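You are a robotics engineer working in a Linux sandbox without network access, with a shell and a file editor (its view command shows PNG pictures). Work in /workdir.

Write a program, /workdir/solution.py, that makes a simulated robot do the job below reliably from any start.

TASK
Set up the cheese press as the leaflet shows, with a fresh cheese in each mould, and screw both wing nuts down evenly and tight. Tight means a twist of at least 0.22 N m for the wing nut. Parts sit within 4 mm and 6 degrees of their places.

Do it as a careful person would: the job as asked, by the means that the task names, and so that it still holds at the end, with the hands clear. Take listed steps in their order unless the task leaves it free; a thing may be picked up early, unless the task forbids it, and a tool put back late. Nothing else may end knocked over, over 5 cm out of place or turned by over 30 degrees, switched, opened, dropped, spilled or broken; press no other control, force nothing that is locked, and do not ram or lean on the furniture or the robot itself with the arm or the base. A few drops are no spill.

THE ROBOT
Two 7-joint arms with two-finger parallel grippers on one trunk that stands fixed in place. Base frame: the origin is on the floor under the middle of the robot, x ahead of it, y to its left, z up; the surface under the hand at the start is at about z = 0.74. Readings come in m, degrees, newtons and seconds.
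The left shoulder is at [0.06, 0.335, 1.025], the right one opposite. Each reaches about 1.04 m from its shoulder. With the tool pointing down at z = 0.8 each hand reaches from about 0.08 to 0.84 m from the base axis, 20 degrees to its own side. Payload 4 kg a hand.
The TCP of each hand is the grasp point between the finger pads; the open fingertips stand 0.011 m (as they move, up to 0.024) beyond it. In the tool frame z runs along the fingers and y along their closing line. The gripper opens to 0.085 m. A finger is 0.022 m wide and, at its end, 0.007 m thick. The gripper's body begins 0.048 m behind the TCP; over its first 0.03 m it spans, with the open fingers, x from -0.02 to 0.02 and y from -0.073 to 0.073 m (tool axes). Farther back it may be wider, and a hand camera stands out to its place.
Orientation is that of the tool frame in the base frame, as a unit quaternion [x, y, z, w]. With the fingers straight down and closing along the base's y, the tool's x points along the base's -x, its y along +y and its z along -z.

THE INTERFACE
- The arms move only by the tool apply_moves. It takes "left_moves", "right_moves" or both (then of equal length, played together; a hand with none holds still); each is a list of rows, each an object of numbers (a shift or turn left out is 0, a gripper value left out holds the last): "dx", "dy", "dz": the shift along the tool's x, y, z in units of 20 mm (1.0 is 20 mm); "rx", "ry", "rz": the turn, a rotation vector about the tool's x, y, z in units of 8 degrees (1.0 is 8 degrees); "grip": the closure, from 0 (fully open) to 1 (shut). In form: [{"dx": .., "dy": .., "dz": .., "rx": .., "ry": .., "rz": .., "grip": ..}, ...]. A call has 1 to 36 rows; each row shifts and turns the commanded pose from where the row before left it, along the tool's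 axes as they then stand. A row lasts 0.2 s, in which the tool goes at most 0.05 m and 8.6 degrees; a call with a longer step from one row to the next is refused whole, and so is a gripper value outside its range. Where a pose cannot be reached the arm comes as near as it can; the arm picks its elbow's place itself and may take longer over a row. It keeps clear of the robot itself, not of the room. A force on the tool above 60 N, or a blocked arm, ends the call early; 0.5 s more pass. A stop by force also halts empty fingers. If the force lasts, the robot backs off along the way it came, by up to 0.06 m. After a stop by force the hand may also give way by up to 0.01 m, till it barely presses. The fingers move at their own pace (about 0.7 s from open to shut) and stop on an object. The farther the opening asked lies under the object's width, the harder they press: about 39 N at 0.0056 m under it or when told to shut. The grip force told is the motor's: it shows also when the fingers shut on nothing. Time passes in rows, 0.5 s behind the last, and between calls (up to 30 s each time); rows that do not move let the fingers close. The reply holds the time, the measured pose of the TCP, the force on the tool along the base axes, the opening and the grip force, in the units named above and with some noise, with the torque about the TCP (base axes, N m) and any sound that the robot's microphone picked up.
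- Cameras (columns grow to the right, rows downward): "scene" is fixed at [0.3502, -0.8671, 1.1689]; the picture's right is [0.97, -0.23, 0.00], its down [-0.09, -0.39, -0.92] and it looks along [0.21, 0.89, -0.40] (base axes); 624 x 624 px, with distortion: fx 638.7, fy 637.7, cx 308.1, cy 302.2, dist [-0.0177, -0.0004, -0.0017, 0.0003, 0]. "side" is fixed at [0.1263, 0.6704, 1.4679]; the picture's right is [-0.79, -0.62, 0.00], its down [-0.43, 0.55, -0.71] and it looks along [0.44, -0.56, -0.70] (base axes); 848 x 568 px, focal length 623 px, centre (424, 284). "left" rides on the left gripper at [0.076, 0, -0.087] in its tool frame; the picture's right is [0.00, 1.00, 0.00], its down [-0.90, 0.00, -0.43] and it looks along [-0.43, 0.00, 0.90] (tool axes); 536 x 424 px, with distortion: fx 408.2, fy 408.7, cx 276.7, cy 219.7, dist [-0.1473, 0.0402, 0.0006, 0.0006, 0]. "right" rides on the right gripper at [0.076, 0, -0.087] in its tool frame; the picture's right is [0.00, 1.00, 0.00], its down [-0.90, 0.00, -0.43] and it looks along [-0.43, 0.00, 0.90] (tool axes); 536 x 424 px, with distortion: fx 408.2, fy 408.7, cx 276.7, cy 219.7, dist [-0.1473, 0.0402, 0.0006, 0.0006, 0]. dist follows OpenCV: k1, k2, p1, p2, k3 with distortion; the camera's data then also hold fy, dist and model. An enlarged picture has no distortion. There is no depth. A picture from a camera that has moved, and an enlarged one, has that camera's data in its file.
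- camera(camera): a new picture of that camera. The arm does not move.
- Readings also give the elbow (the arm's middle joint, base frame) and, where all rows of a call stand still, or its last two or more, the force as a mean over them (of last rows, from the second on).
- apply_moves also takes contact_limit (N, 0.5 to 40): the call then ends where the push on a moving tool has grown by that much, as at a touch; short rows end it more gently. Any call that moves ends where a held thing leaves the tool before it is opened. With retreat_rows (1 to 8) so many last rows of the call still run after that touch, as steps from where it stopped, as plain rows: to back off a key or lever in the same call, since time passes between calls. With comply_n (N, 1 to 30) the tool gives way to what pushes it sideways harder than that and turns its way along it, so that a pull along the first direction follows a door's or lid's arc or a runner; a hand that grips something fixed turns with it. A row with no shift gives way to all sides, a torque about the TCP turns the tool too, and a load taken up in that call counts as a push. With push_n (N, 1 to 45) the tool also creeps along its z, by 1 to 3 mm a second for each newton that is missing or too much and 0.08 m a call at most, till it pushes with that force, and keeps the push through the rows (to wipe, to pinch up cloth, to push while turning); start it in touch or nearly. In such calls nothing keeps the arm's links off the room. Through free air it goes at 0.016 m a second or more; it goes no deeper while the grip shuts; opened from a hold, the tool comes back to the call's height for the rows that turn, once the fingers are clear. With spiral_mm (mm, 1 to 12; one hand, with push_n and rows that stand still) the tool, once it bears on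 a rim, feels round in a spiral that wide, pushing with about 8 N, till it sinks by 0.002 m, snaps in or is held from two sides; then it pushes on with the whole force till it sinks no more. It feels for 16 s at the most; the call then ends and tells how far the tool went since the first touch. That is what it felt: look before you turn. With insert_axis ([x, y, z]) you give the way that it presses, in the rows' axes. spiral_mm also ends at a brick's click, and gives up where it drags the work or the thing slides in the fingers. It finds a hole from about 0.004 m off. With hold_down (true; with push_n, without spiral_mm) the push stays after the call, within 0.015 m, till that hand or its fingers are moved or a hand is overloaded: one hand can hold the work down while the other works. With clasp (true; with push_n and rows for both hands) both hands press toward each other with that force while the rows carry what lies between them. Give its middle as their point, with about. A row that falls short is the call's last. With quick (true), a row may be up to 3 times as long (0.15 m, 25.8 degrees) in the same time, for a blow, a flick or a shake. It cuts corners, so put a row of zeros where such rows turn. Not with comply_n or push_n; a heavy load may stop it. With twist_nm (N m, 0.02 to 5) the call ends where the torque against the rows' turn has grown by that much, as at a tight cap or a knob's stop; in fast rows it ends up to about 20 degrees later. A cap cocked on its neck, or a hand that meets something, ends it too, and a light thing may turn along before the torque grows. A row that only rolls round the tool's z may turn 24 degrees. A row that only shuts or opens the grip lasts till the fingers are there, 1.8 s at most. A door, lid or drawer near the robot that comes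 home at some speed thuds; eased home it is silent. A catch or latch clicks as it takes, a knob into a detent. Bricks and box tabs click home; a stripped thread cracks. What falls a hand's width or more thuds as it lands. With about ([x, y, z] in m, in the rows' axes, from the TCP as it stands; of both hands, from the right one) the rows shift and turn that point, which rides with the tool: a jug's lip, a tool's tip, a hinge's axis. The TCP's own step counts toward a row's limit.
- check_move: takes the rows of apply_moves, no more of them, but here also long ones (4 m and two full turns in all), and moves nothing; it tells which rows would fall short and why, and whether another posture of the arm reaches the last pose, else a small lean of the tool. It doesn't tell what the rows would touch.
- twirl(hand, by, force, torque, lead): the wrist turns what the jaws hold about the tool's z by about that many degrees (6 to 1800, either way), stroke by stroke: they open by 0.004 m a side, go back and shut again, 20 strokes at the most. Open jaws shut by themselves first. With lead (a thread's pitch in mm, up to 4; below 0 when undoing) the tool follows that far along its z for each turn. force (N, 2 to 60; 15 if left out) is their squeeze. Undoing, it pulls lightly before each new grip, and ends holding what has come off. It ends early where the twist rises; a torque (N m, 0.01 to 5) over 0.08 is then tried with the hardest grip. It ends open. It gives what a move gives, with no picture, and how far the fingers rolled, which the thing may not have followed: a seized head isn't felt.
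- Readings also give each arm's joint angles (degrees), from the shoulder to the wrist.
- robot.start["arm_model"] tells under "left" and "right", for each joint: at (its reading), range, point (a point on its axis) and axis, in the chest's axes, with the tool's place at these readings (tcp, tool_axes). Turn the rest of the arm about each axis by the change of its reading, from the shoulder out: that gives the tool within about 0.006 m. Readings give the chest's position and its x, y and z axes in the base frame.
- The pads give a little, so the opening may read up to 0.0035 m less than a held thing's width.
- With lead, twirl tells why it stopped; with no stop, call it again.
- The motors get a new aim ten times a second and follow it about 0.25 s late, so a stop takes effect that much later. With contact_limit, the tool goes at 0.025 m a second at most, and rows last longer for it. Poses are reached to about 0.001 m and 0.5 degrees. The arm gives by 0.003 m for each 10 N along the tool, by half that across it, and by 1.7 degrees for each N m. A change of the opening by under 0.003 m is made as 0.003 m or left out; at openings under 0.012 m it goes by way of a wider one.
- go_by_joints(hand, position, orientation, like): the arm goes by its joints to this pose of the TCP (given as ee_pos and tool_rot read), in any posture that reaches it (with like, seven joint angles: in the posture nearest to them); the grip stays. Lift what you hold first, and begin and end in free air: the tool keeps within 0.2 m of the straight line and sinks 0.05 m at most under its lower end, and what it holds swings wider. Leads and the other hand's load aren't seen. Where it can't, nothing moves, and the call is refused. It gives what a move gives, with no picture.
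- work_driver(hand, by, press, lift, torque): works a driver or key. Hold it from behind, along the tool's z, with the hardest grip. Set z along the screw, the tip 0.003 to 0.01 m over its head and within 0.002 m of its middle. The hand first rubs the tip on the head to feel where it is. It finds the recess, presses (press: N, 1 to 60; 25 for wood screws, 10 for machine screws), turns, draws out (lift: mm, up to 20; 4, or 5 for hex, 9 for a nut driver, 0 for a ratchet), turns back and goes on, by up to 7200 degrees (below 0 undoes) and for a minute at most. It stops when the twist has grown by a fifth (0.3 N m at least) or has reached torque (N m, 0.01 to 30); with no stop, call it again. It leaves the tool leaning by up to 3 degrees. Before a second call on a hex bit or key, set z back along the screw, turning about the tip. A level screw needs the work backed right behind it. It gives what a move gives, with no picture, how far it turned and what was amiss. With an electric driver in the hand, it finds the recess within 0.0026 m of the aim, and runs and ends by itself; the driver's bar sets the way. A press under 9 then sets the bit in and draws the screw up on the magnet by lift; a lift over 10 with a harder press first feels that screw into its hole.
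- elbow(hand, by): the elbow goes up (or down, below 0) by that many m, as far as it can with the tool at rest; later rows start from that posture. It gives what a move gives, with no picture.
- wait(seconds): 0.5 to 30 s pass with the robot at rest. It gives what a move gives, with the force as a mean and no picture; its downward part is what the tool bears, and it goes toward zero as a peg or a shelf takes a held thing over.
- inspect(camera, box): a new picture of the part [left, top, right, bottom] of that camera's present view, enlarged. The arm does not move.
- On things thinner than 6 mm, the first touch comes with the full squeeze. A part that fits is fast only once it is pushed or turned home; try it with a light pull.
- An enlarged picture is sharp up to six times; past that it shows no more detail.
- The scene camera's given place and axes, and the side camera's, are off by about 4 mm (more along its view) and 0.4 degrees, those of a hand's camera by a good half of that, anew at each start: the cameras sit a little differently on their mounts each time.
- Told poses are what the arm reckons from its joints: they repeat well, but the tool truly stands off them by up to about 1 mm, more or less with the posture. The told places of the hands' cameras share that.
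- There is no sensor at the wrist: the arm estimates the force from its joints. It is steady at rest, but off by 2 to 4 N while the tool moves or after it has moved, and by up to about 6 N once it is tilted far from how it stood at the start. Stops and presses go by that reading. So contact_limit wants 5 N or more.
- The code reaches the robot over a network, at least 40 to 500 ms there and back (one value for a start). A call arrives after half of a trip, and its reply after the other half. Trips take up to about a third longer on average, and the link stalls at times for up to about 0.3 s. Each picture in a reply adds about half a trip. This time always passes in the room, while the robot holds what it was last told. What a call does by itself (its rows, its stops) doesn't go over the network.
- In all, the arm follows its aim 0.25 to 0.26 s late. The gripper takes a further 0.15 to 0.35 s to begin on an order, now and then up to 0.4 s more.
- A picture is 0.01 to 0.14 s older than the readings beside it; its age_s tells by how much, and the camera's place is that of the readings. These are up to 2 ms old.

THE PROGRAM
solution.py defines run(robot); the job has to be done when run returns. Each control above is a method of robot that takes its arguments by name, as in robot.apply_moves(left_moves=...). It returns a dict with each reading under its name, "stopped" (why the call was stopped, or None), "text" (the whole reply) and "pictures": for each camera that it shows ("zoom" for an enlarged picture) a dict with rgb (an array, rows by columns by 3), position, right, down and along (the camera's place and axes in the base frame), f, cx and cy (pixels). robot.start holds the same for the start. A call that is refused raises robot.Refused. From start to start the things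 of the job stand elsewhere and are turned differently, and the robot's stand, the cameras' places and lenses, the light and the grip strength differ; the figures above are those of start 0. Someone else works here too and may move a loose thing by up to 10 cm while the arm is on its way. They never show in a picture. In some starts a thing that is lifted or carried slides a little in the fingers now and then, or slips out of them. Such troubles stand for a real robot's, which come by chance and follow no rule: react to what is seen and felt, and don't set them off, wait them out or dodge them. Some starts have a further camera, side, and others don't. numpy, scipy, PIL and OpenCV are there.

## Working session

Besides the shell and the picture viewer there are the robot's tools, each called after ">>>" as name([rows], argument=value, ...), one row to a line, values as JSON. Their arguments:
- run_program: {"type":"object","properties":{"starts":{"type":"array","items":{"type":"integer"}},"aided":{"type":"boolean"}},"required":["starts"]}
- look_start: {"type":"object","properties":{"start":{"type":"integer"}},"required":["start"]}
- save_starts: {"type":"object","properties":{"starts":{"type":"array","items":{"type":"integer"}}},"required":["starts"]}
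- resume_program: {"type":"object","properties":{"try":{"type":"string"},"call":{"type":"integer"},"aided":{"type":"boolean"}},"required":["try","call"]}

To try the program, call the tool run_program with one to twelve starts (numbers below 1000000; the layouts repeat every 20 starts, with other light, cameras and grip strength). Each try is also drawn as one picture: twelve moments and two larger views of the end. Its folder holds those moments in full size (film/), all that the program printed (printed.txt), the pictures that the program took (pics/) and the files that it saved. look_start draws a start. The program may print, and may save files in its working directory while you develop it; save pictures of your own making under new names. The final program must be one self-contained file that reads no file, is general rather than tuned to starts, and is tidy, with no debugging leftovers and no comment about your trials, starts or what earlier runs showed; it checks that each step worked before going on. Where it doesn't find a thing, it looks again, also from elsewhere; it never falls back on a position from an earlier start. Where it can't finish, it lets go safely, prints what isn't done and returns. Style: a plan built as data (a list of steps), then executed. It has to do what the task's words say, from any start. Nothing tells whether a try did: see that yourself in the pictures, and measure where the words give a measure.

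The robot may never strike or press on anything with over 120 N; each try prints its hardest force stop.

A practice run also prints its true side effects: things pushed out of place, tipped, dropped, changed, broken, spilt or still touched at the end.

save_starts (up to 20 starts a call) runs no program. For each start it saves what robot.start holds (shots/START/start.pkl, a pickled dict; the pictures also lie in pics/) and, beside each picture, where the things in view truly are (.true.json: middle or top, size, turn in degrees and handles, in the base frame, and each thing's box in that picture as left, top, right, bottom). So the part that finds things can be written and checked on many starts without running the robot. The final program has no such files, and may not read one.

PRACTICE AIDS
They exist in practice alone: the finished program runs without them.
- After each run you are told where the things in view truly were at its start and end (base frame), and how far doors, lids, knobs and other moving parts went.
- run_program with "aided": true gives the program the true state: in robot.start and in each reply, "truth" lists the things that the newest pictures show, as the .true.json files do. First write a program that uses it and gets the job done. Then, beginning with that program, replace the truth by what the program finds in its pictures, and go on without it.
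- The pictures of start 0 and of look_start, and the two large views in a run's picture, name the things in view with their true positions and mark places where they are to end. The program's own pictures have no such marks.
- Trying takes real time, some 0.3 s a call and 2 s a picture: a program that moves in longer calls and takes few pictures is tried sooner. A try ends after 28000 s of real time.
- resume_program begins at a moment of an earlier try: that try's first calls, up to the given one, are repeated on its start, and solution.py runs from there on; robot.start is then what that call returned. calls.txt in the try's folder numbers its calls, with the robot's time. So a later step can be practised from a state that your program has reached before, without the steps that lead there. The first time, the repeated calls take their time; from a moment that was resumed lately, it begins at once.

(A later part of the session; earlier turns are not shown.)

```bash
cd /workdir; cat src/d_arm.py; cat src/g_pilot.py
```

```text
# ---------------------------------------------------------------------------------------- arms

UPPER_ARM, FOREARM = 0.4208, 0.3143
NEAREST, FARTHEST = 0.29, 0.727
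SHARPEST = np.cos(np.radians(112))
ROW_KEYS = "dx", "dy", "dz", "rx", "ry", "rz"
LET_GO = "left the tool"
SAG = 0.035
SHARES = np.linspace(0, 1, 21)

Load = namedtuple("Load", "thing grip pose")


class Slipped(Trouble):
    """The held part has left the fingers."""


def pointing(yaw, pitch=0.0):
    """The tool pointing down; at yaw 0 its camera is toward the robot, and pitch raises the camera."""
    return spin(Z, yaw) @ spin(Y, pitch) @ np.diag([-1.0, 1.0, -1.0])


def yaw_and_lean(R):
    lean = unit(np.array([R[1, 2], -R[0, 2], 0])) * np.degrees(np.arccos(min(-R[2, 2], 1)))
    return bearing(-(spin(lean, -1) @ R)[:, 0]), lean


class Hand:
    """One arm with its gripper and camera; aim is the pose that it was last told to hold."""

    def __init__(self, robot, name, side):
        self.robot, self.name, self.side = robot, name, side
        self.shoulder = np.array(robot.start["chest position"]) + (0.06, 0.335 * side, 0)
        self.lens = robot.start["pictures"][name]
        self.load, self.parked = None, False
        self.read(robot.start)
        self.resync()
        self.told_mount = self.mount = self.pose.inverse() @ camera_pose(self.lens)

    def read(self, reply):
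        position, turn, self.force, self.torque, self.opening, self.squeeze, joints = (
            np.array(reply[f"{self.name}_{key}"])
            for key in ("ee_pos", "tool_rot", "ft_force", "ft_torque", "grip_width", "finger_force", "joint angles"))
        self.pose, self.wrist_roll = Pose(position, Rotation.from_quat(turn).as_matrix()), -self.side * joints[6]

    def resync(self):
        self.aim, self.landings = self.pose, 1

    @property
    def downward(self):
        return (-self.aim.R[2]).tolist()

    def arm(self, pose):
        """The line from the shoulder to the wrist."""
        return pose.p - WRIST * pose.R[:, 2] - self.shoulder

    def heading(self, pose):
        """The wrist's roll: 0 with the camera away from the shoulder. It cannot pass through 180."""
        return wrap(yaw_and_lean(pose.R)[0] - bearing(self.arm(pose)) - 180)

    def turn_to(self, goal):
        present = self.wrist_roll + wrap(self.heading(self.aim) - self.wrist_roll)
        return self.heading(goal) - present + wrap(bearing(self.arm(goal)) - bearing(self.arm(self.aim)))

    def forearm(self, pose):
        """The forearm's direction with the elbow up."""
        arm = self.arm(pose)
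        reach = np.clip(norm(arm), NEAREST, FARTHEST)
        dip = np.degrees(np.arccos((reach ** 2 + FOREARM ** 2 - UPPER_ARM ** 2) / (2 * reach * FOREARM)))
        return spin(unit(np.array([-arm[1], arm[0], 0])), dip) @ unit(arm)

    def strain(self, pose):
        """How awkward a pose is for the arm; infinite if it is out of safe reach."""
        arm, across = self.arm(pose), -self.side * pose.p[1]
        reach = np.sqrt(arm @ arm)
        ahead = 0.19 if -self.side * arm[1] > 0.22 else 0.1
        if not NEAREST + 0.006 < reach < FARTHEST - 0.006 or pose.R[2, 2] > -0.42 or across > 0.22 or arm[0] < ahead:
            return np.inf
        heading = abs(self.heading(pose))
        if heading > 150 or self.forearm(pose) @ pose.R[:, 2] < SHARPEST + 0.04:
            return np.inf
        return (heading / 150) ** 4 + max(0, reach - 0.69) / 0.04 + max(0, 0.36 - reach) / 0.1 + 2 * max(0, across)

    def leaned(self, pose, pivot=None):
        """The pose, leaned just as far as it takes for the wrist to reach it and to bend to it."""
        for _ in range(25):
            arm, forearm = self.arm(pose), self.forearm(pose)
            excess = norm(arm) - np.clip(norm(arm), NEAREST, FARTHEST)
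            overbent = SHARPEST - forearm @ pose.R[:, 2]
            if abs(excess) > 0.0002:
                pose = pose.turned(-unit(np.cross(Z, arm)) * np.clip(150 * excess, -4, 4), pivot)
            elif overbent > 0.002:
                pose = pose.turned(unit(np.cross(pose.R[:, 2], forearm)) * 35 * overbent, pivot)
            else:
                break
        return pose

    def line(self, start, goal, turn=None):
        """The pose at any share of the straight way, on which the yaw changes by about turn."""
        (yaw, lean), (goal_yaw, goal_lean) = yaw_and_lean(start.R), yaw_and_lean(goal.R)
        turn = wrap(goal_yaw - yaw) if turn is None else turn + wrap(goal_yaw - yaw - turn)
        return lambda t: Pose(start.p + t * (goal.p - start.p),
                              spin(lean + t * (goal_lean - lean), 1) @ pointing(yaw + t * turn))

    def way(self, start, goal, turn=None, step=0.04, detour=np.zeros((len(SHARES), 3))):
        """Poses along the straight line or a detour from it, eased at both ends and at most step apart."""
        line = self.line(start, goal, turn)

        def at(t):
            return self.leaned(line(t).shifted([np.interp(t, SHARES, offsets) for offsets in detour.T]))

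        poses = [at(t) for t in SHARES]
        progress = np.cumsum([0] + [max(norm(b.p - a.p) / step, norm(turn_of(a.R.T @ b.R)) / 7.5, 1e-9)
                                    for a, b in zip(poses, poses[1:])])
        strides = np.ones(int(progress[-1] + 2) if progress[-1] > 0.5 else 1)
        strides[[0, -1]] = 0.5
        return [at(t) for t in np.interp(np.cumsum(strides) / strides.sum() * progress[-1], progress, SHARES)]

    def send(self, rows, **limits):
        reply = self.robot.apply_moves(**{self.name + "_moves": rows}, **limits)
        self.read(reply)
        self.parked = False
        stopped = reply["stopped"]
        if stopped:
            self.resync()
        if self.load and (LET_GO in (stopped or "") or not self.holds(self.load.grip.jaws.width)):
            raise Slipped(f"the {self.load.thing.kind.name} slipped out of the fingers")
        return stopped

    def holds(self, width):
        return max(width - 0.006, width / 3) < self.opening < width + 0.004

    def play(self, poses, opening=None, **limits):
        """Goes through the poses; tells whether one of the limits ended the move early."""
        for first in range(0, len(poses), 36):
            part, rows = poses[first:first + 36], []
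            for before, after in zip([self.aim] + part, part):
                step = before.inverse() @ after
                values = np.round(np.r_[step.p / 0.02, turn_of(step.R) / 8], 6)
                rows.append({key: float(value) for key, value in zip(ROW_KEYS, values)})
            if opening is not None:
                rows[0]["grip"] = float(1 - opening / FULL_OPENING)
            stopped = self.send(rows, **limits)
            if stopped and LET_GO in stopped:
                return self.move(poses[-1], **limits)
            if stopped and not limits:
                raise Trouble(f"the {self.name} arm stopped: {stopped}")
            if stopped:
                return True
            self.settle_on(part[-1], limits)
        return False

    def settle_on(self, aim, limits):
        """Follows the pose that the arm is holding, which shows in where it lands in free air."""
        self.aim = aim
        off, twist = self.pose.p - aim.p, turn_of(self.pose.R @ aim.R.T)
        if "push_n" in limits:
            self.resync()
        elif norm(off) > 0.006 or norm(twist) > 3:
            self.resync()
            raise Trouble(f"the {self.name} arm fell {norm(off) / MM:.0f} mm short")
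        elif not limits:
            self.landings = min(self.landings + 1, 5)
            self.aim = aim.turned(twist / self.landings).shifted(off / self.landings)

    def move(self, goal, step=0.04, **limits):
        return self.play(self.way(self.aim, goal, step=step), **limits)

    def rise(self, height, step=0.012):
        self.move(self.aim.shifted(height * Z), step)

    def feel(self, goal, limit=6):
        """Comes down onto the goal, gently at the end; tells how far from it something held the hand up."""
        height = max(0, self.aim.p[2] - goal.p[2])
        poses = [self.aim, goal.shifted(height * Z), goal.shifted(min(height, 0.009) * Z), goal]
        ways = [self.way(a, b, step=step) for a, b, step in zip(poses, poses[1:], (0.005, 0.005, 0.002))]
        touched = self.play(sum(ways, []), contact_limit=limit)
        return norm(self.pose.p - goal.p) if touched else self.pose.p[2] - goal.p[2]

    def wriggle(self):
        """Presses straight down and feels round in a spiral till the held part sinks."""
        self.send([{}, {}], push_n=5, spiral_mm=4, insert_axis=self.downward)
        self.resync()

    def screw_on(self, degrees):
        """Turns the held nut onto its thread, and off again unless it then holds against a light pull."""
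        hub, steps = self.aim(self.load.pose.p), np.linspace(0, degrees, 17)[1:]
        self.play([self.aim.turned(-step * Z, hub) for step in steps], push_n=4, insert_axis=self.downward)
        start = self.aim
        self.play([start.shifted(lift * MM * Z) for lift in (1, 2, 3, 4, 4)], contact_limit=15)
        if self.pose.p[2] > start.p[2] + 0.0016:
            self.play([self.aim.turned(step * Z, hub) for step in steps])
            raise Trouble("the wing nut has not taken on its thread")
        self.play([start.shifted(MM * Z)], contact_limit=15)

    def roll(self, degrees, pace):
        """The poses of a roll about the tool's own axis, clockwise as seen from above."""
        count = max(1, int(np.ceil(abs(degrees) / pace)))
        return [self.aim @ Pose(R=spin(Z, degrees * n / count)) for n in range(1, count + 1)]

    def open_to(self, opening):
        self.send([{"grip": float(1 - opening / FULL_OPENING)}])

    def grasp(self, jaws):
        """Shuts the fingers on a part; on a soft one a little tighter each time, till they just bear."""
        for tighter in (0, 0.0004, 0.0008, 0.0012) if jaws.squeeze else (0,):
            if tighter:
                self.open_to(jaws.width + 0.004)
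            self.open_to(jaws.squeeze - tighter)
            self.send([{}] * 3)
            if self.squeeze > 1.9:
                return self.holds(jaws.width)
        return False

    def clearance(self, tool, obstacles, floor, opening=None):
        """The room that the hand and its load have to spare at a pose."""
        gaps = obstacles.gaps(tool, hand_boxes(opening or self.opening), floor) - BOX_MARGINS
        if self.load:
            shape = self.load.thing.kind.shape
            sagging = shape.bounds - np.outer((1, 0), SAG * shape.size[0] * Z)
            gaps = np.r_[gaps, obstacles.gaps(tool @ self.load.pose, sagging[None], floor)]
        return gaps.min()

    def raised(self, tool, obstacles, floor, spare, opening=None):
        """The pose, raised just as far as it takes to have so much room to spare."""
        while (short := spare - self.clearance(self.leaned(tool), obstacles, floor, opening)) > 0:
            if tool.p[2] > 1.25:
                raise Trouble(f"there is no clear way for the {self.name} hand")
            tool = tool.shifted(np.clip(short + 0.0005, 0.002, 0.02) * Z)
        return tool

    def in_the_way(self, tool, opening=None):
        """What blocks the camera's view: the fingers, and the load if there is one."""
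        screens = [(finger_shape(opening or self.opening), tool)]
        return screens + [(self.load.thing.kind.shape, tool @ self.load.pose)] if self.load else screens

    def look(self, box=None):
        """A view from the hand's camera, enlarged if a box is given, and the tool's pose for it."""
        reply = self.robot.inspect(camera=self.name, box=box) if box else self.robot.camera(camera=self.name)
        picture, = reply["pictures"].values()
        tool = camera_pose(picture) @ self.told_mount.inverse()
        return View(picture, tool @ self.mount, self.in_the_way(tool)), tool

    def calibrate(self):
        """Finds where the camera truly sits from how it sees the hand's own pads."""
        offsets = []
        for opening in (0.045, 0.035, 0.025, 0.04, 0.03):
            self.open_to(opening)
            view, _ = self.look(box=[170, 225, 384, 395])
            view.camera, view.screens = self.told_mount, []
            found = fit([view], pad_strips(self.opening), Pose(), freedom(0.008 * np.eye(3)))
            if found.quality > 0.6:
                offsets.append(found.pose.p)
            if len(offsets) >= 2 and norm(offsets[-1] - offsets[-2]) < 0.0008:
                self.mount = self.told_mount.shifted(-np.mean(offsets[-2:], 0))
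                return
        raise Trouble(f"the {self.name} camera does not make out its own fingers")


# ---------------------------------------------------------------------- getting about and looking

OVER_PARTS, OVER_PRESS = TABLE + 0.058, TABLE + ROD_TOP + 0.007
STRAIGHT_DOWN = 25.5
SURVEY = (0.40, 0.14), (0.68, 0.14), (0.68, 0.42), (0.40, 0.42)
SIDESTEPS = sorted(itertools.product((0, 0.02, 0.045, -0.025), (0, -0.03, 0.03, -0.07, 0.07)), key=norm)
CONVINCING, LIKELY, CLEAR = 0.33, 0.47, 0.55
# How far a held part may turn about its own axes: as a rule, and when it has slid.
PLAY = {PAN: [(0, 0, 0.5), (0, 0, 1.5)], BAR: [(0, 0, 0.5), (0, 0, 1.5)],
        BOARD: [(0, 0, 3), (0, 0, 9)], NUT: [(0, 7, 5), (0, 8, 20)]}


class Missing(Trouble):
    """A thing is not where it was last seen."""

    def __init__(self, thing):
        super().__init__(f"the {thing.kind.name} is not where it was")
        self.thing = thing


class Pilot:
    """Takes the hands round the room without touching anything, and keeps the room up to date."""

    def __init__(self, robot):
        self.hands = Hand(robot, "left", 1), Hand(robot, "right", -1)
        self.room, self.poor_views = Room(), []

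    def legs(self, hand, goal):
        """Up, across and down; a load is carried no higher than it takes to clear what is in its way."""
        obstacles, turn = self.room.obstacles(), hand.turn_to(goal)
        spare = min(0.02, (norm(level(goal.p - hand.aim.p)) + 0.003 * abs(turn)) / 5)
        poses = list(map(hand.line(hand.aim, goal, turn), SHARES))
        line = np.array([pose.p for pose in poses])
        points = line + (self.room.detour(line) if hand.load else 0)
        if hand.load:
            points[:, 2] = line[:, 2].min()
        spares = np.minimum(spare, 0.007 + norm(points[:, None, :2] - points[[0, -1], :2]).min(1) / 6)
        needs = [hand.raised(Pose(point, pose.R), obstacles, TABLE + 2 * spare, least).p[2]
                 for point, pose, least in zip(points, poses, spares)]
        needs[0], needs[-1] = max(needs[0], line[0, 2]), max(needs[-1], line[-1, 2])
        points[:, 2] = (needs - (norm(points[:, None, :2] - points[:, :2]) - 0.035).clip(0)).max(1)
        start, end = Pose(points[0], hand.aim.R), Pose(points[-1], goal.R)
        legs = [hand.way(hand.aim, start, step=0.025), hand.way(hand.aim, goal, turn, detour=points - line),
                hand.way(end, goal, step=0.016)]
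        return [leg for leg, rise in zip(legs, (start.p - hand.aim.p, Z, end.p - goal.p)) if rise[2] > 1e-6]

    def go(self, hand, goal, opening=None):
        hand.play([pose for leg in self.legs(hand, goal) for pose in leg + leg[-1:]], opening)

    def come_over(self, hand, goal):
        """Goes to stand above a pose, if it is more than a small correction away."""
        if norm(level(goal.p - hand.aim.p)) > 0.006:
            self.go(hand, goal.shifted(max(0, hand.aim.p[2] - goal.p[2]) * Z))

    def park(self, hand):
        if not hand.parked:
            self.go(hand, Pose((0.38, 0.44 * hand.side, 1.06), pointing(180)))
            hand.parked = True

    def travel(self, hand, goal, opening=None):
        """Goes to a pose with the other hand out of the way."""
        for other in self.hands:
            if other is not hand:
                self.park(other)
        self.go(hand, goal, opening)

    def vantage(self, hand, work, things, floor, opening=None):
        """A clear pose near the place of work from which the camera tells best where the things are."""
        obstacles, ahead = self.room.obstacles(), unit(level(-work.R[:, 0]))
        best = np.inf, None
        for back, aside in SIDESTEPS:
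            tool = work.shifted(aside * np.cross(Z, ahead) - back * ahead)
            cost = 0.006 * np.hypot(back, aside)
            if cost > best[0] - 0.0006:
                break
            tool = hand.leaned(hand.raised(tool, obstacles, floor, 0.002, opening))
            sight = Sight(hand.lens, tool @ hand.mount, hand.in_the_way(tool, opening))
            cost += 0.002 * sum(norm(sight.camera.p - place) < 0.018 for place in self.poor_views)
            for thing in things:
                free = on_table(thing.kind, thing.rest, 0.005, 3)
                trace = Trace(sight, thing.kind.shape, thing.pose, free, self.room.screens(thing))
                seen = trace.weights.sum() / thing.kind.shape.edges[:, 6].sum()
                cost += (3 * doubt_of(thing.kind.shape, thing.pose, free, trace.firmness())
                         + 0.005 * norm(sight.camera.p - thing.pose.p) + 0.003 * max(0, 0.5 - seen)) / len(things)
            best = min(best, (cost, tool), key=lambda option: option[0])
        return best[1]

    def locate(self, views, thing, shift=0.005, turn=3):
        """Corrects a thing's pose from views, the newest of which has to show it."""
        shape, screens, options = thing.kind.shape, self.room.screens(thing), []
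        for leeway, merit in (1, 1.15), (2.5, 1):
            for rest in (NUT_LYING, NUT_SLUMPED) if thing.rest.tilt else (thing.rest,):
                guess = thing.pose @ thing.rest.inverse() @ rest
                free = on_table(thing.kind, rest, leeway * shift, leeway * turn)
                if rest is NUT_LYING:
                    free = np.vstack([free, freedom(turns=[20 * guess.R[:, 2]])])
                found = fit(views[-1:], shape, guess, free, screens)
                options.append((merit * found.quality, found, rest))
            _, found, rest = max(options, key=lambda option: option[0])
            if found.quality > CLEAR:
                break
        if found.quality < CONVINCING or found.doubt > 0.001:
            self.poor_views.append(views[-1].camera.p)
            raise Missing(thing)
        if len(views) > 1:
            found = fit(views, shape, found.pose, on_table(thing.kind, rest, 0.002, 1), screens)
        thing.rest = NUT_ROLLED if rest is NUT_LYING and abs(found.pose.R[2, 0]) > 0.1 else rest
        self.room.place(thing, levelled(found.pose, rest))

    def examine(self, views, thing):
        """Corrects the pose of a loose thing that may not lie as it should."""
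        kind, screens = thing.kind, self.room.screens(thing)
        found = fit(views, kind.shape, thing.pose, anyhow(kind, thing.pose, 0.008, 10), screens)
        if not thing.awry:
            plain = fit(views, kind.shape, thing.pose, on_table(kind, thing.rest, 0.005, 6), screens)
            if plain.quality > min(CLEAR, found.quality / 1.25):
                return self.locate(views, thing)
        found = fit(views, kind.shape, found.pose, anyhow(kind, found.pose, 0.005, 8), screens)
        if found.quality < LIKELY or found.doubt > 0.0025 or not self.room.may_lie(thing, found.pose, 0.007):
            raise Missing(thing)
        thing.lie_awry(found.pose)

    def look_closely(self, thing, yaw=180):
        """A view of a thing from near by, taken by the empty hand that is nearer to it."""
        hand = min(self.hands, key=lambda hand: (bool(hand.load), norm(hand.shoulder - thing.pose.p)))
        work = Pose(thing.pose.p + 0.06 * Z, pointing(yaw))
        self.travel(hand, self.vantage(hand, work, [thing], OVER_PARTS, 0.07), 0.07)
        return hand.look()[0]

    def check_hold(self, hand, view, tool):
        """Corrects from a view how the part sits in the fingers; tells whether it was made out there."""
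        thing, grip, held = hand.load
        pose, pinch = tool @ held, tool(grip.tool.local(grip.point))
        view.screens, fits = view.screens[:1], []
        for shift, swing, play in zip((0.002, 0.008), (1.5, 12), PLAY.get(thing.kind, [(0, 0, 0)] * 2)):
            turns = [swing * tool.R[:, 1]] + [turn for turn in (pose.R * play).T if turn.any()]
            free = freedom([shift * tool.R[:, 0], shift / 2 * tool.R[:, 2], 0.0006 * tool.R[:, 1]], turns, pose.p - pinch)
            fits.append(fit([view], thing.kind.shape, pose, free, self.room.screens(thing)))
        found = fits[1] if fits[1].quality > 1.08 * fits[0].quality else fits[0]
        if found.quality > CONVINCING:
            hand.load = hand.load._replace(pose=tool.inverse() @ found.pose)
        elif hand.squeeze < 1:
            raise Slipped(f"the {thing.kind.name} is no longer between the fingers")
        else:
            self.poor_views.append(view.camera.p)
        view.screens = hand.in_the_way(tool)
        return found.quality > CONVINCING

    def off_the_rods(self, view, bar):
        """Whether a view shows the base swung out from under the crossbar, which is held at this pose."""
        base = self.room.base
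        found = fit([view], BASE.shape, base.pose, on_table(BASE, UPRIGHT, 0.014, 8), self.room.screens(base))
        rods = likest(BASE, found.pose, bar)(RODS)
        return found.quality > CONVINCING and norm((rods - bar(RODS))[:, :2]).max() > 0.012

    def look_down(self, hand, x, y, height):
        """A view from straight above a place."""
        tool = Pose(R=pointing(180, STRAIGHT_DOWN))
        self.travel(hand, tool.shifted((x, y, height) - tool(hand.mount.p)), None if hand.load else FULL_OPENING)
        return hand.look()[0]

    def make_out(self, thing, find):
        """Looks closely from two sides at a place where a lost thing may be; tells whether it is there."""
        thing.assume(find)
        middle, foot = thing.middle, thing.skin[:, 2].min() - TABLE
        views = [self.look_closely(thing, yaw) for yaw in (135, 225)]
        thing.pose = None
        finds = self.room.whereabouts(views, thing, middle, 0.04, (foot - 0.03, foot + 0.03))
        if finds and finds[0].merit > 0.37:
            thing.assume(finds[0])
            with contextlib.suppress(Missing):
                self.examine(views, thing)
                self.room.note_table()
                return True
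        thing.pose = None
        return False

    def follow_up(self, thing, finds):
        """Tries the three likeliest places for a lost thing."""
        tried = []
        for find in finds:
            place = find.pose(thing.kind.shape.middle)
            if find.merit > 0.27 and len(tried) < 3 and all(norm(level(place - other)) > 0.035 for other in tried):
                if self.make_out(thing, find):
                    return
                tried.append(place)

    def look_round(self, near):
        """Views from above of all round a point."""
        x, y = near[:2].clip((0.33, -0.5), (0.68, 0.5))
        hand = min(self.hands, key=lambda hand: (bool(hand.load), -hand.side * y))
        y = hand.side * max(hand.side * y, -0.15)
        return [self.look_down(hand, x + dx, y + dy, 1.17) for dx, dy in ((-0.05, 0.05), (-0.05, -0.05), (0.03, 0))]

    def search(self, wanted):
        """Looks for things that are not known: first round where they were, then all over, from new places."""
        strays = [thing for thing in wanted if thing.last_seen is not None]
        for thing in strays:
            near, heights = thing.last_seen, (0, thing.last_seen[2] - TABLE + 0.025)
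            self.follow_up(thing, self.room.whereabouts(self.look_round(near), thing, near, 0.15, heights))
        for ahead, outward, least in (0, 0, 0.33), (-0.06, 0.07, 0.29), (0.03, -0.08, 0.25):
            wanted = [thing for thing in wanted if not thing.pose]
            if wanted:
                views = [self.look_down(hand, x + ahead, (y + outward) * hand.side, 1.19)
                         for hand in self.hands for x, y in SURVEY]
                self.room.take_stock(views, [thing for thing in wanted if thing not in strays], least)
                for thing in (thing for thing in wanted if thing in strays):
                    self.follow_up(thing, self.room.whereabouts(views, thing, thing.last_seen, 1.0))
        return [thing for thing in wanted if not thing.pose]

    def find_press(self):
        """Finds the base again, and with it all that stands on it."""
        room, before = self.room, self.room.base.pose
        for hand in self.hands:
            hand.rise(max(0, 1.03 - hand.aim.p[2]))
        views = self.look_round(before.p)
        seats = {part: before.inverse() @ part.pose for part in room.press}
        for part in seats:
            part.pose = None
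        finds = [find for find in room.whereabouts(views, room.base, before.p, 0.15) if find.merit > 0.3 and not find.awry]
        for part, seat in seats.items():
            part.pose = (likest(BASE, finds[0].pose, before) if finds else before) @ seat
        if not finds:
            raise Trouble("the press is not made out")
```

```bash
cd /workdir; cat src/e_room.py; cat src/f_planner.py
```

```text
# ------------------------------------------------------------------------------------ the room

STOCK = [BASE, LEAFLET, BAR, PAN, BOARD] + 2 * [MOULD, CHEESE, FOLLOWER, PUSHER, WASHER, NUT]
CELL = 0.004
# The heights over the table of the faces on which a part may lie, and with those between them.
LEVELS = [height * MM for height in (0, 26, 38, 82, 88, 94, 124, 144)]
LIFTS = sorted(LEVELS + [height * MM for height in (13, 52, 67, 109, 155)])
CORNER, FAR_CORNER = np.array([0.15, -0.68]), np.array([1.1, 0.68])

Find = namedtuple("Find", "merit pose rest awry")


class Thing:
    """A thing on the table; its pose is None while it is not known or the thing is in a hand.
    After a fall it may lie awry: on anything, and only roughly as in its rest."""

    def __init__(self, kind, pose=None, rest=UPRIGHT):
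        self.kind, self.pose, self.rest = kind, pose, rest
        self.fitted, self.awry, self.last_seen = False, False, None

    @property
    def skin(self):
        return self.pose(self.kind.shape.skin)

    @property
    def middle(self):
        return self.pose(self.kind.shape.middle)

    def lose(self, near=None):
        self.last_seen, self.pose = self.pose.p if near is None else near, None
        self.fitted = self.awry = False

    def assume(self, find):
        self.pose, self.rest, self.awry = find.pose, find.rest, False
        if find.awry:
            self.lie_awry(find.pose)

    def lie_awry(self, pose):
        """Notes a pose with the rest that is nearest to it, in which the part's x axis is the level one."""
        rests = [rest for rest in (*self.kind.rests, *self.kind.tumbles) if rest is not ON_POST]
        self.rest, self.awry = min(rests, key=lambda rest: abs(rest.tilt - pose.tilt)), True
        tipped = Pose(pose.p, spin(Z, bearing(pose.R[:, 2]) - 90) @ spin(X, -pose.tilt))
        self.pose = pose if not self.rest.tilt else likest(self.kind, pose, tipped) if self.kind.period else tipped


def look_alikes(period, pose, rest=UPRIGHT):
    """The poses in which a part looks the same as in this one."""
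    return [pose] if rest.tilt else [pose @ Pose(R=spin(Z, yaw)) for yaw in range(0, 360, period or 15)]


def likest(kind, pose, model, rest=UPRIGHT):
    return max(look_alikes(kind.period, pose, rest), key=lambda alike: np.trace(alike.R.T @ model.R))


def levelled(pose, rest):
    """The pose without any lean, or without any roll about its own axis for a part that lies."""
    if not rest.tilt:
        return Pose.flat(*pose.p, pose.yaw)
    hub = pose(rest.local(rest.p[2] * Z))
    return Pose.flat(*(hub - rest.p[2] * Z), bearing(pose.R[:, 2]) - 90) @ rest


def cells(points):
    return np.round((points[..., :2].clip(CORNER, FAR_CORNER - CELL) - CORNER) / CELL).astype(np.int32)


def footprints(clouds):
    """A floor plan with each cloud's convex outline filled in."""
    plan = np.zeros(cells(FAR_CORNER)[::-1] + 1, np.uint8)
    for cloud in clouds:
        cv2.fillConvexPoly(plan, cv2.convexHull(cells(cloud)), 1)
    return plan


def plan_values(plan, points):
    return plan[tuple(cells(points).T[::-1])]


class Room:
    """What is known of the things on the table."""

    def __init__(self):
        self.things = [Thing(kind) for kind in STOCK]
        self.base, self.washer_rest = self.things[0], Thing(REST)
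        self.press = []
        self.add_to_press(self.base)
        self.table, self.sides = np.zeros((0, 3)), (0.0, 0.0)

    def known(self, without=()):
        return [thing for thing in (*self.things, self.washer_rest) if thing.pose and thing not in without]

    def loose(self, kind):
        return [thing for thing in self.things if thing.kind is kind and not thing.fitted]

    def nearest(self, kind, point):
        return min((part for part in self.press if part.kind is kind), key=lambda part: norm(part.pose.p - point))

    def part(self, kind, side):
        """The press's part of this kind on the left (1) or right (-1)."""
        return self.nearest(kind, self.base.pose(side * ROD * X))

    def screens(self, target=None):
        """What may hide the target; the base does not hide its own rods."""
        without = [target, self.base] if target and target.kind is ROD_END else [target]
        return [(thing.kind.shape, thing.pose) for thing in self.known(without)]

    def obstacles(self, without=()):
        return Obstacles([thing.skin for thing in self.known(without)], self.sides)

    def add_rods(self):
        self.base.pose = likest(BASE, self.base.pose, Pose(R=spin(Z, 90)))
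        for side in (-1, 1):
            self.add_to_press(Thing(ROD_END, self.base.pose @ Pose((side * ROD, 0, ROD_TOP))))

    def add_to_press(self, thing):
        thing.fitted = True
        self.press.append(thing)

    def place(self, thing, pose):
        """Notes a thing's pose; the press moves as a whole, and the washers' rest with a washer on it."""
        move = pose @ thing.pose.inverse()
        if thing.fitted and thing.kind is NUT:
            far_rod = 2 * self.base.pose.p - thing.pose.p
            swing = wrap(bearing(pose.p - far_rod) - bearing(thing.pose.p - far_rod))
            move = Pose(pose.p - thing.pose.p).turned(swing * Z, pose.p)
        if thing.fitted:
            for part in self.press:
                part.pose = move @ part.pose
        elif thing.rest is ON_POST and self.washer_rest.pose and norm(pose.p - thing.pose.p) > 0.003:
            self.washer_rest.pose = move @ self.washer_rest.pose
        thing.pose = pose

    def take_stock(self, views, wanted, least):
        """Searches views from above for the wanted things, which must not be known at present."""
        chart, finds = Chart(views, CORNER, FAR_CORNER), []
        for kind in dict.fromkeys(thing.kind for thing in wanted):
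            for rest in kind.rests:
                for score, guess in chart.search(kind, rest, 2 * STOCK.count(kind) + 1):
                    if score > 0.1:
                        found = fit(views, kind.shape, guess, on_table(kind, rest, 0.006, 6), self.screens())
                        finds.append((np.sqrt(score * found.quality), kind, rest, found.pose))
        for score, kind, rest, pose in sorted(finds, key=lambda find: -find[0]):
            missing = [thing for thing in wanted if thing.kind is kind and not thing.pose]
            taken = footprints(thing.skin for thing in self.known([self.washer_rest]))
            if missing and score > least and plan_values(taken, pose(kind.shape.skin)).mean() < 0.3:
                missing[0].pose, missing[0].rest = pose, rest
        posts = [thing.pose.p for thing in self.loose(WASHER) if thing.pose and thing.rest is ON_POST]
        if len(posts) == 2 and norm(posts[0] - posts[1]) < 0.06:
            self.washer_rest.pose = Pose.flat(*np.mean(posts, 0)[:2], TABLE, bearing(posts[0] - posts[1]))
        self.note_table()

    def whereabouts(self, views, thing, near, reach, heights=(0, 0)):
        """Where views suggest that a lost thing lies, in any way and about so high over the table; best first."""
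        kind, reach, finds = thing.kind, reach + thing.kind.shape.size.max() / 2, []
        chart = Chart(views, np.maximum(near[:2] - reach, CORNER), np.minimum(near[:2] + reach, FAR_CORNER))
        lifts = [lift for lift in LIFTS if heights[0] - 0.005 < lift < heights[1] + 0.005]
        guesses = [(score, guess, rest, rest in kind.rests and lift in LEVELS)
                   for rest in (*kind.rests, *kind.tumbles) for lift in (lifts[:1] if rest is ON_POST else lifts)
                   for score, guess in chart.search(kind, rest, 3, lift) if score and self.may_lie(thing, guess, 0.011)]
        for score, guess, rest, plain in sorted(guesses, key=lambda guess: -guess[0])[:16]:
            for awry in (False, True) if plain else (True,):
                free = anyhow(kind, guess, 0.008, 14) if awry else on_table(kind, rest, 0.006, 6)
                found = fit(views, kind.shape, guess, free, self.screens())
                merit = np.sqrt(score * found.quality * min(1, found.seen / len(views) / 0.4))
                if self.may_lie(thing, found.pose):
                    finds.append(Find(merit if awry else 1.1 * merit, found.pose, rest, awry))
        return sorted(finds, key=lambda find: -find.merit)

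    def may_lie(self, thing, pose, leeway=0.005):
        """Whether a thing could lie there: on something, and not in anything."""
        shape = thing.kind.shape
        skin, middle = pose(shape.skin), pose(shape.middle)
        gap = skin[:, 2].min() - TABLE
        for other in self.known([thing]):
            if other.kind is thing.kind and norm(other.middle - middle) < max(0.025, 0.9 * shape.size.min()):
                return False
            gap = min(gap, shape.distance(pose.local(other.skin)), other.kind.shape.distance(other.pose.local(skin)))
        return abs(gap) < leeway

    def note_table(self):
        """All between the places where parts have been seen is table; furniture may stand close beside that."""
        points = np.vstack([self.table] + [thing.skin for thing in self.known() if thing.kind is not LEAFLET])
        if len(points):
            right = points[:, 1].min() - (0.02 if len(self.table) else 0.09)
            self.sides = min(self.sides[0], right), max(self.sides[1], points[:, 1].max() + 0.02)
            self.table = points[cv2.convexHull(points[:, :2].astype(np.float32), returnPoints=False).ravel()]

    def free_table(self, without=()):
        """A floor plan of how far each place on the table is from the nearest thing."""
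        things = footprints(thing.skin for thing in self.known(without))
        return cv2.distanceTransform(1 - things, cv2.DIST_L2, 3) * CELL * footprints([self.table])

    def detour(self, line):
        """The bend that keeps a load over free table and away from the rods, as far as that is worth it."""
        gaps, rods = self.free_table(), self.base.pose(RODS)

        def risk(bend):
            points = line + bend
            by_rod = norm(points[:, None, :2] - rods[:, :2]).min(1) < 0.09
            risks = 1 + 3 * (plan_values(gaps, points) < 0.025) + 4 * by_rod + 99 * (points[:, 0] < 0.27)
            return risks[1:] @ norm(np.diff(points, axis=0))

        bulges = itertools.product(np.arange(-4, 3) * 0.04, np.arange(-2, 3) * 0.04, [0])
        return min((np.outer(4 * SHARES * (1 - SHARES), bulge) for bulge in bulges), key=risk)

    def free_spots(self, thing, rest):
        """Lists of poses in which the thing could be set down, one list for each place, the best place first."""
        gaps, skin = self.free_table([thing]), thing.kind.shape.skin[::3]
        period = 360 if rest.tilt else thing.kind.period
        spots = []
        for x, y in itertools.product(np.arange(0.28, 0.7, 0.025), np.arange(-0.35, 0.36, 0.05)):
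            poses = [Pose.flat(x, y, TABLE, yaw) @ rest for yaw in range(0, period or 1, 30)]
            rooms = [plan_values(gaps, pose(skin)).min() for pose in poses]
            if max(rooms) > 0.012:
                merit = min(max(rooms), 0.07) - 0.08 * np.hypot(x - 0.42, y)
                spots.append((merit, [pose for pose, room in zip(poses, rooms) if room > 0.012]))
        return [poses for _, poses in sorted(spots, key=lambda spot: -spot[0])]


class Obstacles:
    """Points that a hand has to keep clear of, with the table and whatever stands to both sides of the parts."""

    def __init__(self, clouds, sides):
        self.points, self.sides = np.vstack([np.zeros((0, 3))] + clouds).T.astype(np.float32, order="C"), sides

    def gaps(self, tool, boxes, floor=TABLE):
        """For each box riding on the tool, how far it is from the nearest obstacle."""
        centres, halves = (boxes[:, 1] + boxes[:, 0]) / 2, (boxes[:, 1] - boxes[:, 0]) / 2
        lows, highs = (tool(centres) + sign * halves @ np.abs(tool.R.T) for sign in (-1, 1))
        beside = np.minimum(lows[:, 1] - self.sides[0], self.sides[1] - highs[:, 1])
        gaps = np.minimum(lows[:, 2] - floor, np.maximum(beside, lows[:, 2] - TABLE - 0.24))
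        near = ((self.points > lows.min(0)[:, None] - 0.035) & (self.points < highs.max(0)[:, None] + 0.035)).all(0)
        if near.any():
            x, y, z = (np.abs(along - centre[:, None]) - half[:, None]
                       for along, centre, half in zip(tool.local(self.points[:, near].T).T, centres.T, halves.T))
            gaps = np.minimum(gaps, np.maximum(np.maximum(x, y), z).min(1))
        return gaps

    def squeeze(self, tool, opening):
        """How cramped the empty hand is at a pose; infinite if it may touch something."""
        spare = self.gaps(tool, hand_boxes(opening)) - BOX_MARGINS
        return np.inf if spare.min() < 0 else 0.5 * ((1 - spare / 0.012).clip(0) ** 2)[::2].sum()


# ------------------------------------------------------------------------------ grips and carries

# Widths between the pads: of the part, on the way to it, as asked for when holding, and to let go.
Jaws = namedtuple("Jaws", "width opening squeeze release")
# The tool's pose in the part's frame, the point it pinches, and whether the part can be fitted from this grip.
Grip = namedtuple("Grip", "tool point jaws cost fine")
# A pose to bring a part to: how high it starts to go in, how far above it it is let go, and its turn on the way in.
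Goal = namedtuple("Goal", "pose rest entry drop swing fine", defaults=(0.0, 0.0, 0.0, False))
Carry = namedtuple("Carry", "cost hand thing grip pick goal")

APPROACH, HOVER = 0.035, 0.008
DISC = "the follower's disc"
# The greatest tilts at which parts may be let go and still fall onto their feet.
SLANTS = {NUT: (28,), MOULD: (28,), CHEESE: (28,), PUSHER: (28,), FOLLOWER: (28, 45, 55), WASHER: (28, 45), BAR: (45,)}
JAWS = {kind: Jaws(*np.array(widths) * MM) for kind, widths in {
    PAN: (2, 25, 0, 20), BOARD: (14, 35, 0, 30), MOULD: (60, 80, 0, 70), CHEESE: (51, 72, 49.6, 62),
    FOLLOWER: (16, 35, 0, 28), PUSHER: (38, 58, 0, 50), BAR: (34, 47, 0, 45), WASHER: (28, 44, 0, 38),
    NUT: (48, 64, 0, 60), DISC: (52, 72, 0, 64)}.items()}


def pinches(point, yaws, floor, jaws, rest=UPRIGHT, rolls=(0,), cost=0.0, fine=True):
    """Grips on a point of a resting part, in millimetres, with the pads' lowest corner at the height floor."""
    point = np.array(point) * MM
    for yaw, pitch, roll in itertools.product(yaws, (0, 10, -10, 20, -20, 30, -30), rolls):
        R = spin(spin(Z, yaw)[:, 0], roll) @ pointing(yaw, pitch)
        corner = PAD_HALF * abs(R[2, 0]) + (jaws.opening / 2 + 0.007) * abs(R[2, 1])
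        depth = (point[2] - floor * MM - corner) / -R[2, 2]
        tool = rest.inverse() @ Pose(point + (depth - fingertip(jaws.width)) * R[:, 2], R)
        awkward = cost + 0.04 * abs(pitch) + 0.02 * max(0, -pitch) + 0.1 * abs(roll)
        if depth > 0:
            yield Grip(tool, rest.local(point), jaws, awkward, fine and abs(pitch) <= 20 and not roll)


def bar_grips():
    for side, (offset, cost) in itertools.product((-1, 1), ((50, 0.0), (70, 0.8), (100, 1.5))):
        point, yaw = (side * offset, 0, 13), 90 + 90 * side
        yield from pinches(point, [yaw], 2.5, JAWS[BAR], UPRIGHT, (0, 7, -7, 14, -14), cost, offset < 80)
        yield from pinches(point, [yaw + 180], 2.5, JAWS[BAR], UPRIGHT, (0, 7, -7, 14, -14), cost + 0.5, False)


def lying_nut_grips(rest, length):
    """Endwise, to move the nut, and by its wing tips, of which one may lie right on the table."""
    endwise = Jaws(length * MM, 0.036, 0.0, 0.028)
    yield from pinches((0, -3, 9), (0, 180), 1.5, endwise, rest, cost=1.0, fine=False)
    for slant, side in itertools.product((0,) if rest is NUT_ROLLED else range(-30, 51, 10), (1, -1)):
        R = pointing(90 * side, slant * side)
        edge, y = (-side, max(3.5, 12 - 0.3 * slant)) if slant > 0 else (side, -5 - 0.2 * slant)
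        tool = Pose(np.array([0, y, 0.4]) * MM - R @ (edge * PAD_HALF, 0, fingertip(JAWS[NUT].width)), R)
        yield Grip(rest.inverse() @ tool, 0.015 * Z, JAWS[NUT], 0.01 * (50 - slant) + 0.3 * (side < 0), False)


def tumbled_grips(kind, rest, height, jaws):
    """Across a round part that has tipped over, best slanted from its top's side; or endwise, to move it."""
    point, top, length = height * MM * Z, kind.shape.size[0] / MM, kind.shape.bounds[1, 2]
    if round(rest.tilt) == 90 and kind is not FOLLOWER:
        endwise = Jaws(length, length + 0.018, (length - 0.0008) * bool(jaws.squeeze), length + 0.012)
        yield from pinches((0, 0, top - 10), (0, 180), max(top / 2 - 8, top - 24), endwise, rest, cost=1.0, fine=False)
    for slant, side, depth in itertools.product(range(-45, 61, 15), (1, -1), (0.008, 0.004)):
        R = pointing(90 * side, slant * side)
        tool = Pose(rest(point) + (depth - fingertip(jaws.width)) * R[:, 2], R)
        cost = 0.01 * abs(slant - rest.tilt / 2) + 0.3 * (side < 0) + 0.5 * (depth < 0.008)
        yield Grip(rest.inverse() @ tool, point, jaws, cost, False)


GRIPS = {key: sorted(grips, key=lambda grip: grip.cost) for key, grips in {
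    (PAN, UPRIGHT): [*pinches((20, 46, 13), [180], 7, JAWS[PAN]), *pinches((-20, 46, 13), [0], 7, JAWS[PAN])],
    (BOARD, UPRIGHT): pinches((0, 0, 26), range(0, 180, 30), 17, JAWS[BOARD]),
    (MOULD, UPRIGHT): pinches((0, 0, 38), [0], 25, JAWS[MOULD]),
    (CHEESE, UPRIGHT): pinches((0, 0, 37), [0], 29, JAWS[CHEESE]),
    (FOLLOWER, UPRIGHT): pinches((0, 0, 23), [0], 15, JAWS[FOLLOWER]),
    (PUSHER, UPRIGHT): pinches((0, 0, 20), [0], 10, JAWS[PUSHER]),
    (BAR, UPRIGHT): bar_grips(),
    (WASHER, ON_POST): pinches((0, 0, 2), [0], -4, JAWS[WASHER]),
    (WASHER, UPRIGHT): pinches((0, 0, 3.5), [0], 1.1, JAWS[WASHER]),
    (NUT, UPRIGHT): pinches((0, 0, 14), [90], 5, JAWS[NUT]),
    (NUT, NUT_LYING): lying_nut_grips(NUT_LYING, 16),
    (NUT, NUT_ROLLED): lying_nut_grips(NUT_ROLLED, 16.5),
    (NUT, NUT_SLUMPED): lying_nut_grips(NUT_SLUMPED, 18.8),
    (BAR, *BAR.tumbles): [grip for x in (-40, 0, 40) for grip in pinches(
        (x, 0, 26), (0, 180), 17, Jaws(0.02, 0.04, 0.0, 0.05), *BAR.tumbles, fine=False)],
    **{(kind, rest): tumbled_grips(kind, rest, height, JAWS[like])
       for kind, height, like in ((MOULD, 36, MOULD), (CHEESE, 30, CHEESE), (FOLLOWER, 6, DISC), (PUSHER, 20, PUSHER),
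                                  (WASHER, 2, WASHER)) for rest in kind.tumbles}}.items()}


def resting_pose(goal, held):
    """The tool's pose that brings a part, held at this pose, to where it is let go."""
    return (goal.pose @ held.inverse()).shifted(goal.drop * Z)


class Planner:
    """Chooses hand, grip and goal for one thing, by way of free spots on the table if need be."""

    def __init__(self, room, hands, thing, failures):
        self.room, self.hands, self.thing, self.failures = room, hands, thing, failures
        self.obstacles = room.obstacles([thing])

    def cheapest(self, hand, options, opening):
        """The cost and the choice of the best option: a choice, its own cost, and the tool's poses for it."""
        strained = []
        for choice, cost, tools in options:
            if hand.strain(tools[0]) < np.inf:
                cost += sum(norm(tools[0].p - failed.p) < 0.03 and norm(turn_of(tools[0].R.T @ failed.R)) < 25
                            for failed in self.failures)
                strained.append((cost + max(map(hand.strain, tools)), choice, tools))
        best = np.inf, None
        for cost, choice, tools in sorted(strained, key=lambda option: option[0]):
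            above = [tools[0].shifted(rise * Z) for rise in (0.025, 0.055, 0.085, 0.12)]
            for share, poses in (1, tools), (0.5, above):
                if cost < best[0]:
                    cost += share * max(self.obstacles.squeeze(tool, opening) for tool in poses)
            if cost < best[0]:
                best = cost, choice
        return best

    def best_pick(self, hand, grip, pose, rest):
        options = [(part, 0.0, [part @ grip.tool, (part @ grip.tool).shifted(APPROACH * Z)])
                   for part in look_alikes(self.thing.kind.period, pose, rest)]
        return self.cheapest(hand, options, grip.jaws.opening)

    def ways_to(self, goal):
        """The goals that come to the same as this one. A part that is let go at a slant settles on its foot."""
        kind = self.thing.kind
        slants = SLANTS[kind] if self.thing.rest.tilt and goal.rest is UPRIGHT and not goal.fine else ()
        slanted = [kind.tipped(slant) for slant in slants]
        for pose in look_alikes(0 if goal.swing else kind.period, goal.pose, goal.rest):
            yield goal._replace(pose=pose)
            for rest in slanted:
                yield goal._replace(pose=pose @ Pose(R=rest.R), drop=rest.p[2] + 0.0006)

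    def best_goal(self, hand, grip, held, goals):
        options = []
        for goal in (way for goal in goals if grip.fine or not goal.fine for way in self.ways_to(goal)):
            tool = resting_pose(goal, held)
            tools = [tool, tool.shifted((goal.entry + HOVER) * Z)]
            tools += [tool.turned(-share * goal.swing * Z, goal.pose.p) for share in (0.5, 1) if goal.swing]
            if abs(tool.R[2, 1]) < 0.75:
                options.append((goal, 0.017 * goal.pose.tilt * (goal.rest is UPRIGHT), tools))
        return self.cheapest(hand, options, grip.jaws.release)

    def best_carry(self, pose, rest, goals, memory):
        """The cheapest single carry from a pose to one of the goals; memory keeps what the goals cost."""
        best = Carry(np.inf, *[None] * 5)
        for grip, hand in itertools.product(GRIPS[self.thing.kind, rest], self.hands):
            key = hand, grip.tool.p.tobytes(), grip.tool.R.tobytes(), grip.fine
            if grip.cost >= best.cost or memory.get(key, [0])[0] + grip.cost >= best.cost:
                continue
            cost, part = self.best_pick(hand, grip, pose, rest)
            if grip.cost + cost < best.cost:
                if key not in memory:
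                    memory[key] = self.best_goal(hand, grip, grip.tool.inverse(), goals)
                if grip.cost + cost + memory[key][0] < best.cost:
                    best = Carry(grip.cost + cost + memory[key][0], hand, self.thing, grip, part, memory[key][1])
        return best

    def free_spots(self, rest):
        """Goals on the table, place by place. The fingers reach below a washer, so it is let go higher."""
        drop = 0.0055 if self.thing.kind is WASHER else 0.0
        return [[Goal(pose, rest, drop=drop) for pose in poses] for poses in self.room.free_spots(self.thing, rest)]

    def stepping_stones(self, goals, rest, limit, places):
        """Free spots, at so many places at most, from which one carry leads to one of the goals."""
        stones, memory = [], {}
        for spots in self.free_spots(rest)[:8 * places] if goals else []:
            good = [spot for spot in spots if self.best_carry(spot.pose, rest, goals, memory).cost < limit]
            stones, places = stones + good, places - bool(good)
            if not places:
                break
        return stones

    def on_its_side(self):
        """The rest in which the thing is put down if it cannot be stood up at once."""
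        if self.thing.kind is NUT:
            return [NUT_ROLLED] * bool(self.thing.rest.tilt)
        return [rest for rest in self.thing.kind.tumbles if abs(rest.tilt - 90) < 1 and self.thing.rest.tilt]

    def spot_for_load(self, hand):
        """A free spot on the table on which the hand can put what it holds."""
        for rest in (UPRIGHT, *self.on_its_side()):
            options = [self.best_goal(hand, hand.load.grip, hand.load.pose, spots) for spots in self.free_spots(rest)]
            ranked = [(cost + 0.03 * rank, goal) for rank, (cost, goal) in enumerate(options) if cost < np.inf]
            if ranked:
                return min(ranked, key=lambda option: option[0])[1]
        raise GiveUp(f"there is no room to put the {self.thing.kind.name} down")

    def next_carry(self, seat):
        """The first of the fewest carries that bring the thing to its seat, with easy ones preferred."""
        thing = self.thing
        for limit, places in (3.5, 5), (6.0, 5), (np.inf, 5), (np.inf, 150):
            goals = [seat]
            for rest in (UPRIGHT, *self.on_its_side(), None):
                carry = self.best_carry(thing.pose, thing.rest, goals, {})
                if carry.cost < limit:
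                    return carry._replace(cost=carry.cost + 10 * (not carry.goal.fine) + 10 * bool(carry.goal.rest.tilt))
                if rest is None:
                    break
                goals = self.stepping_stones(goals, rest, limit, places)
        return None
```

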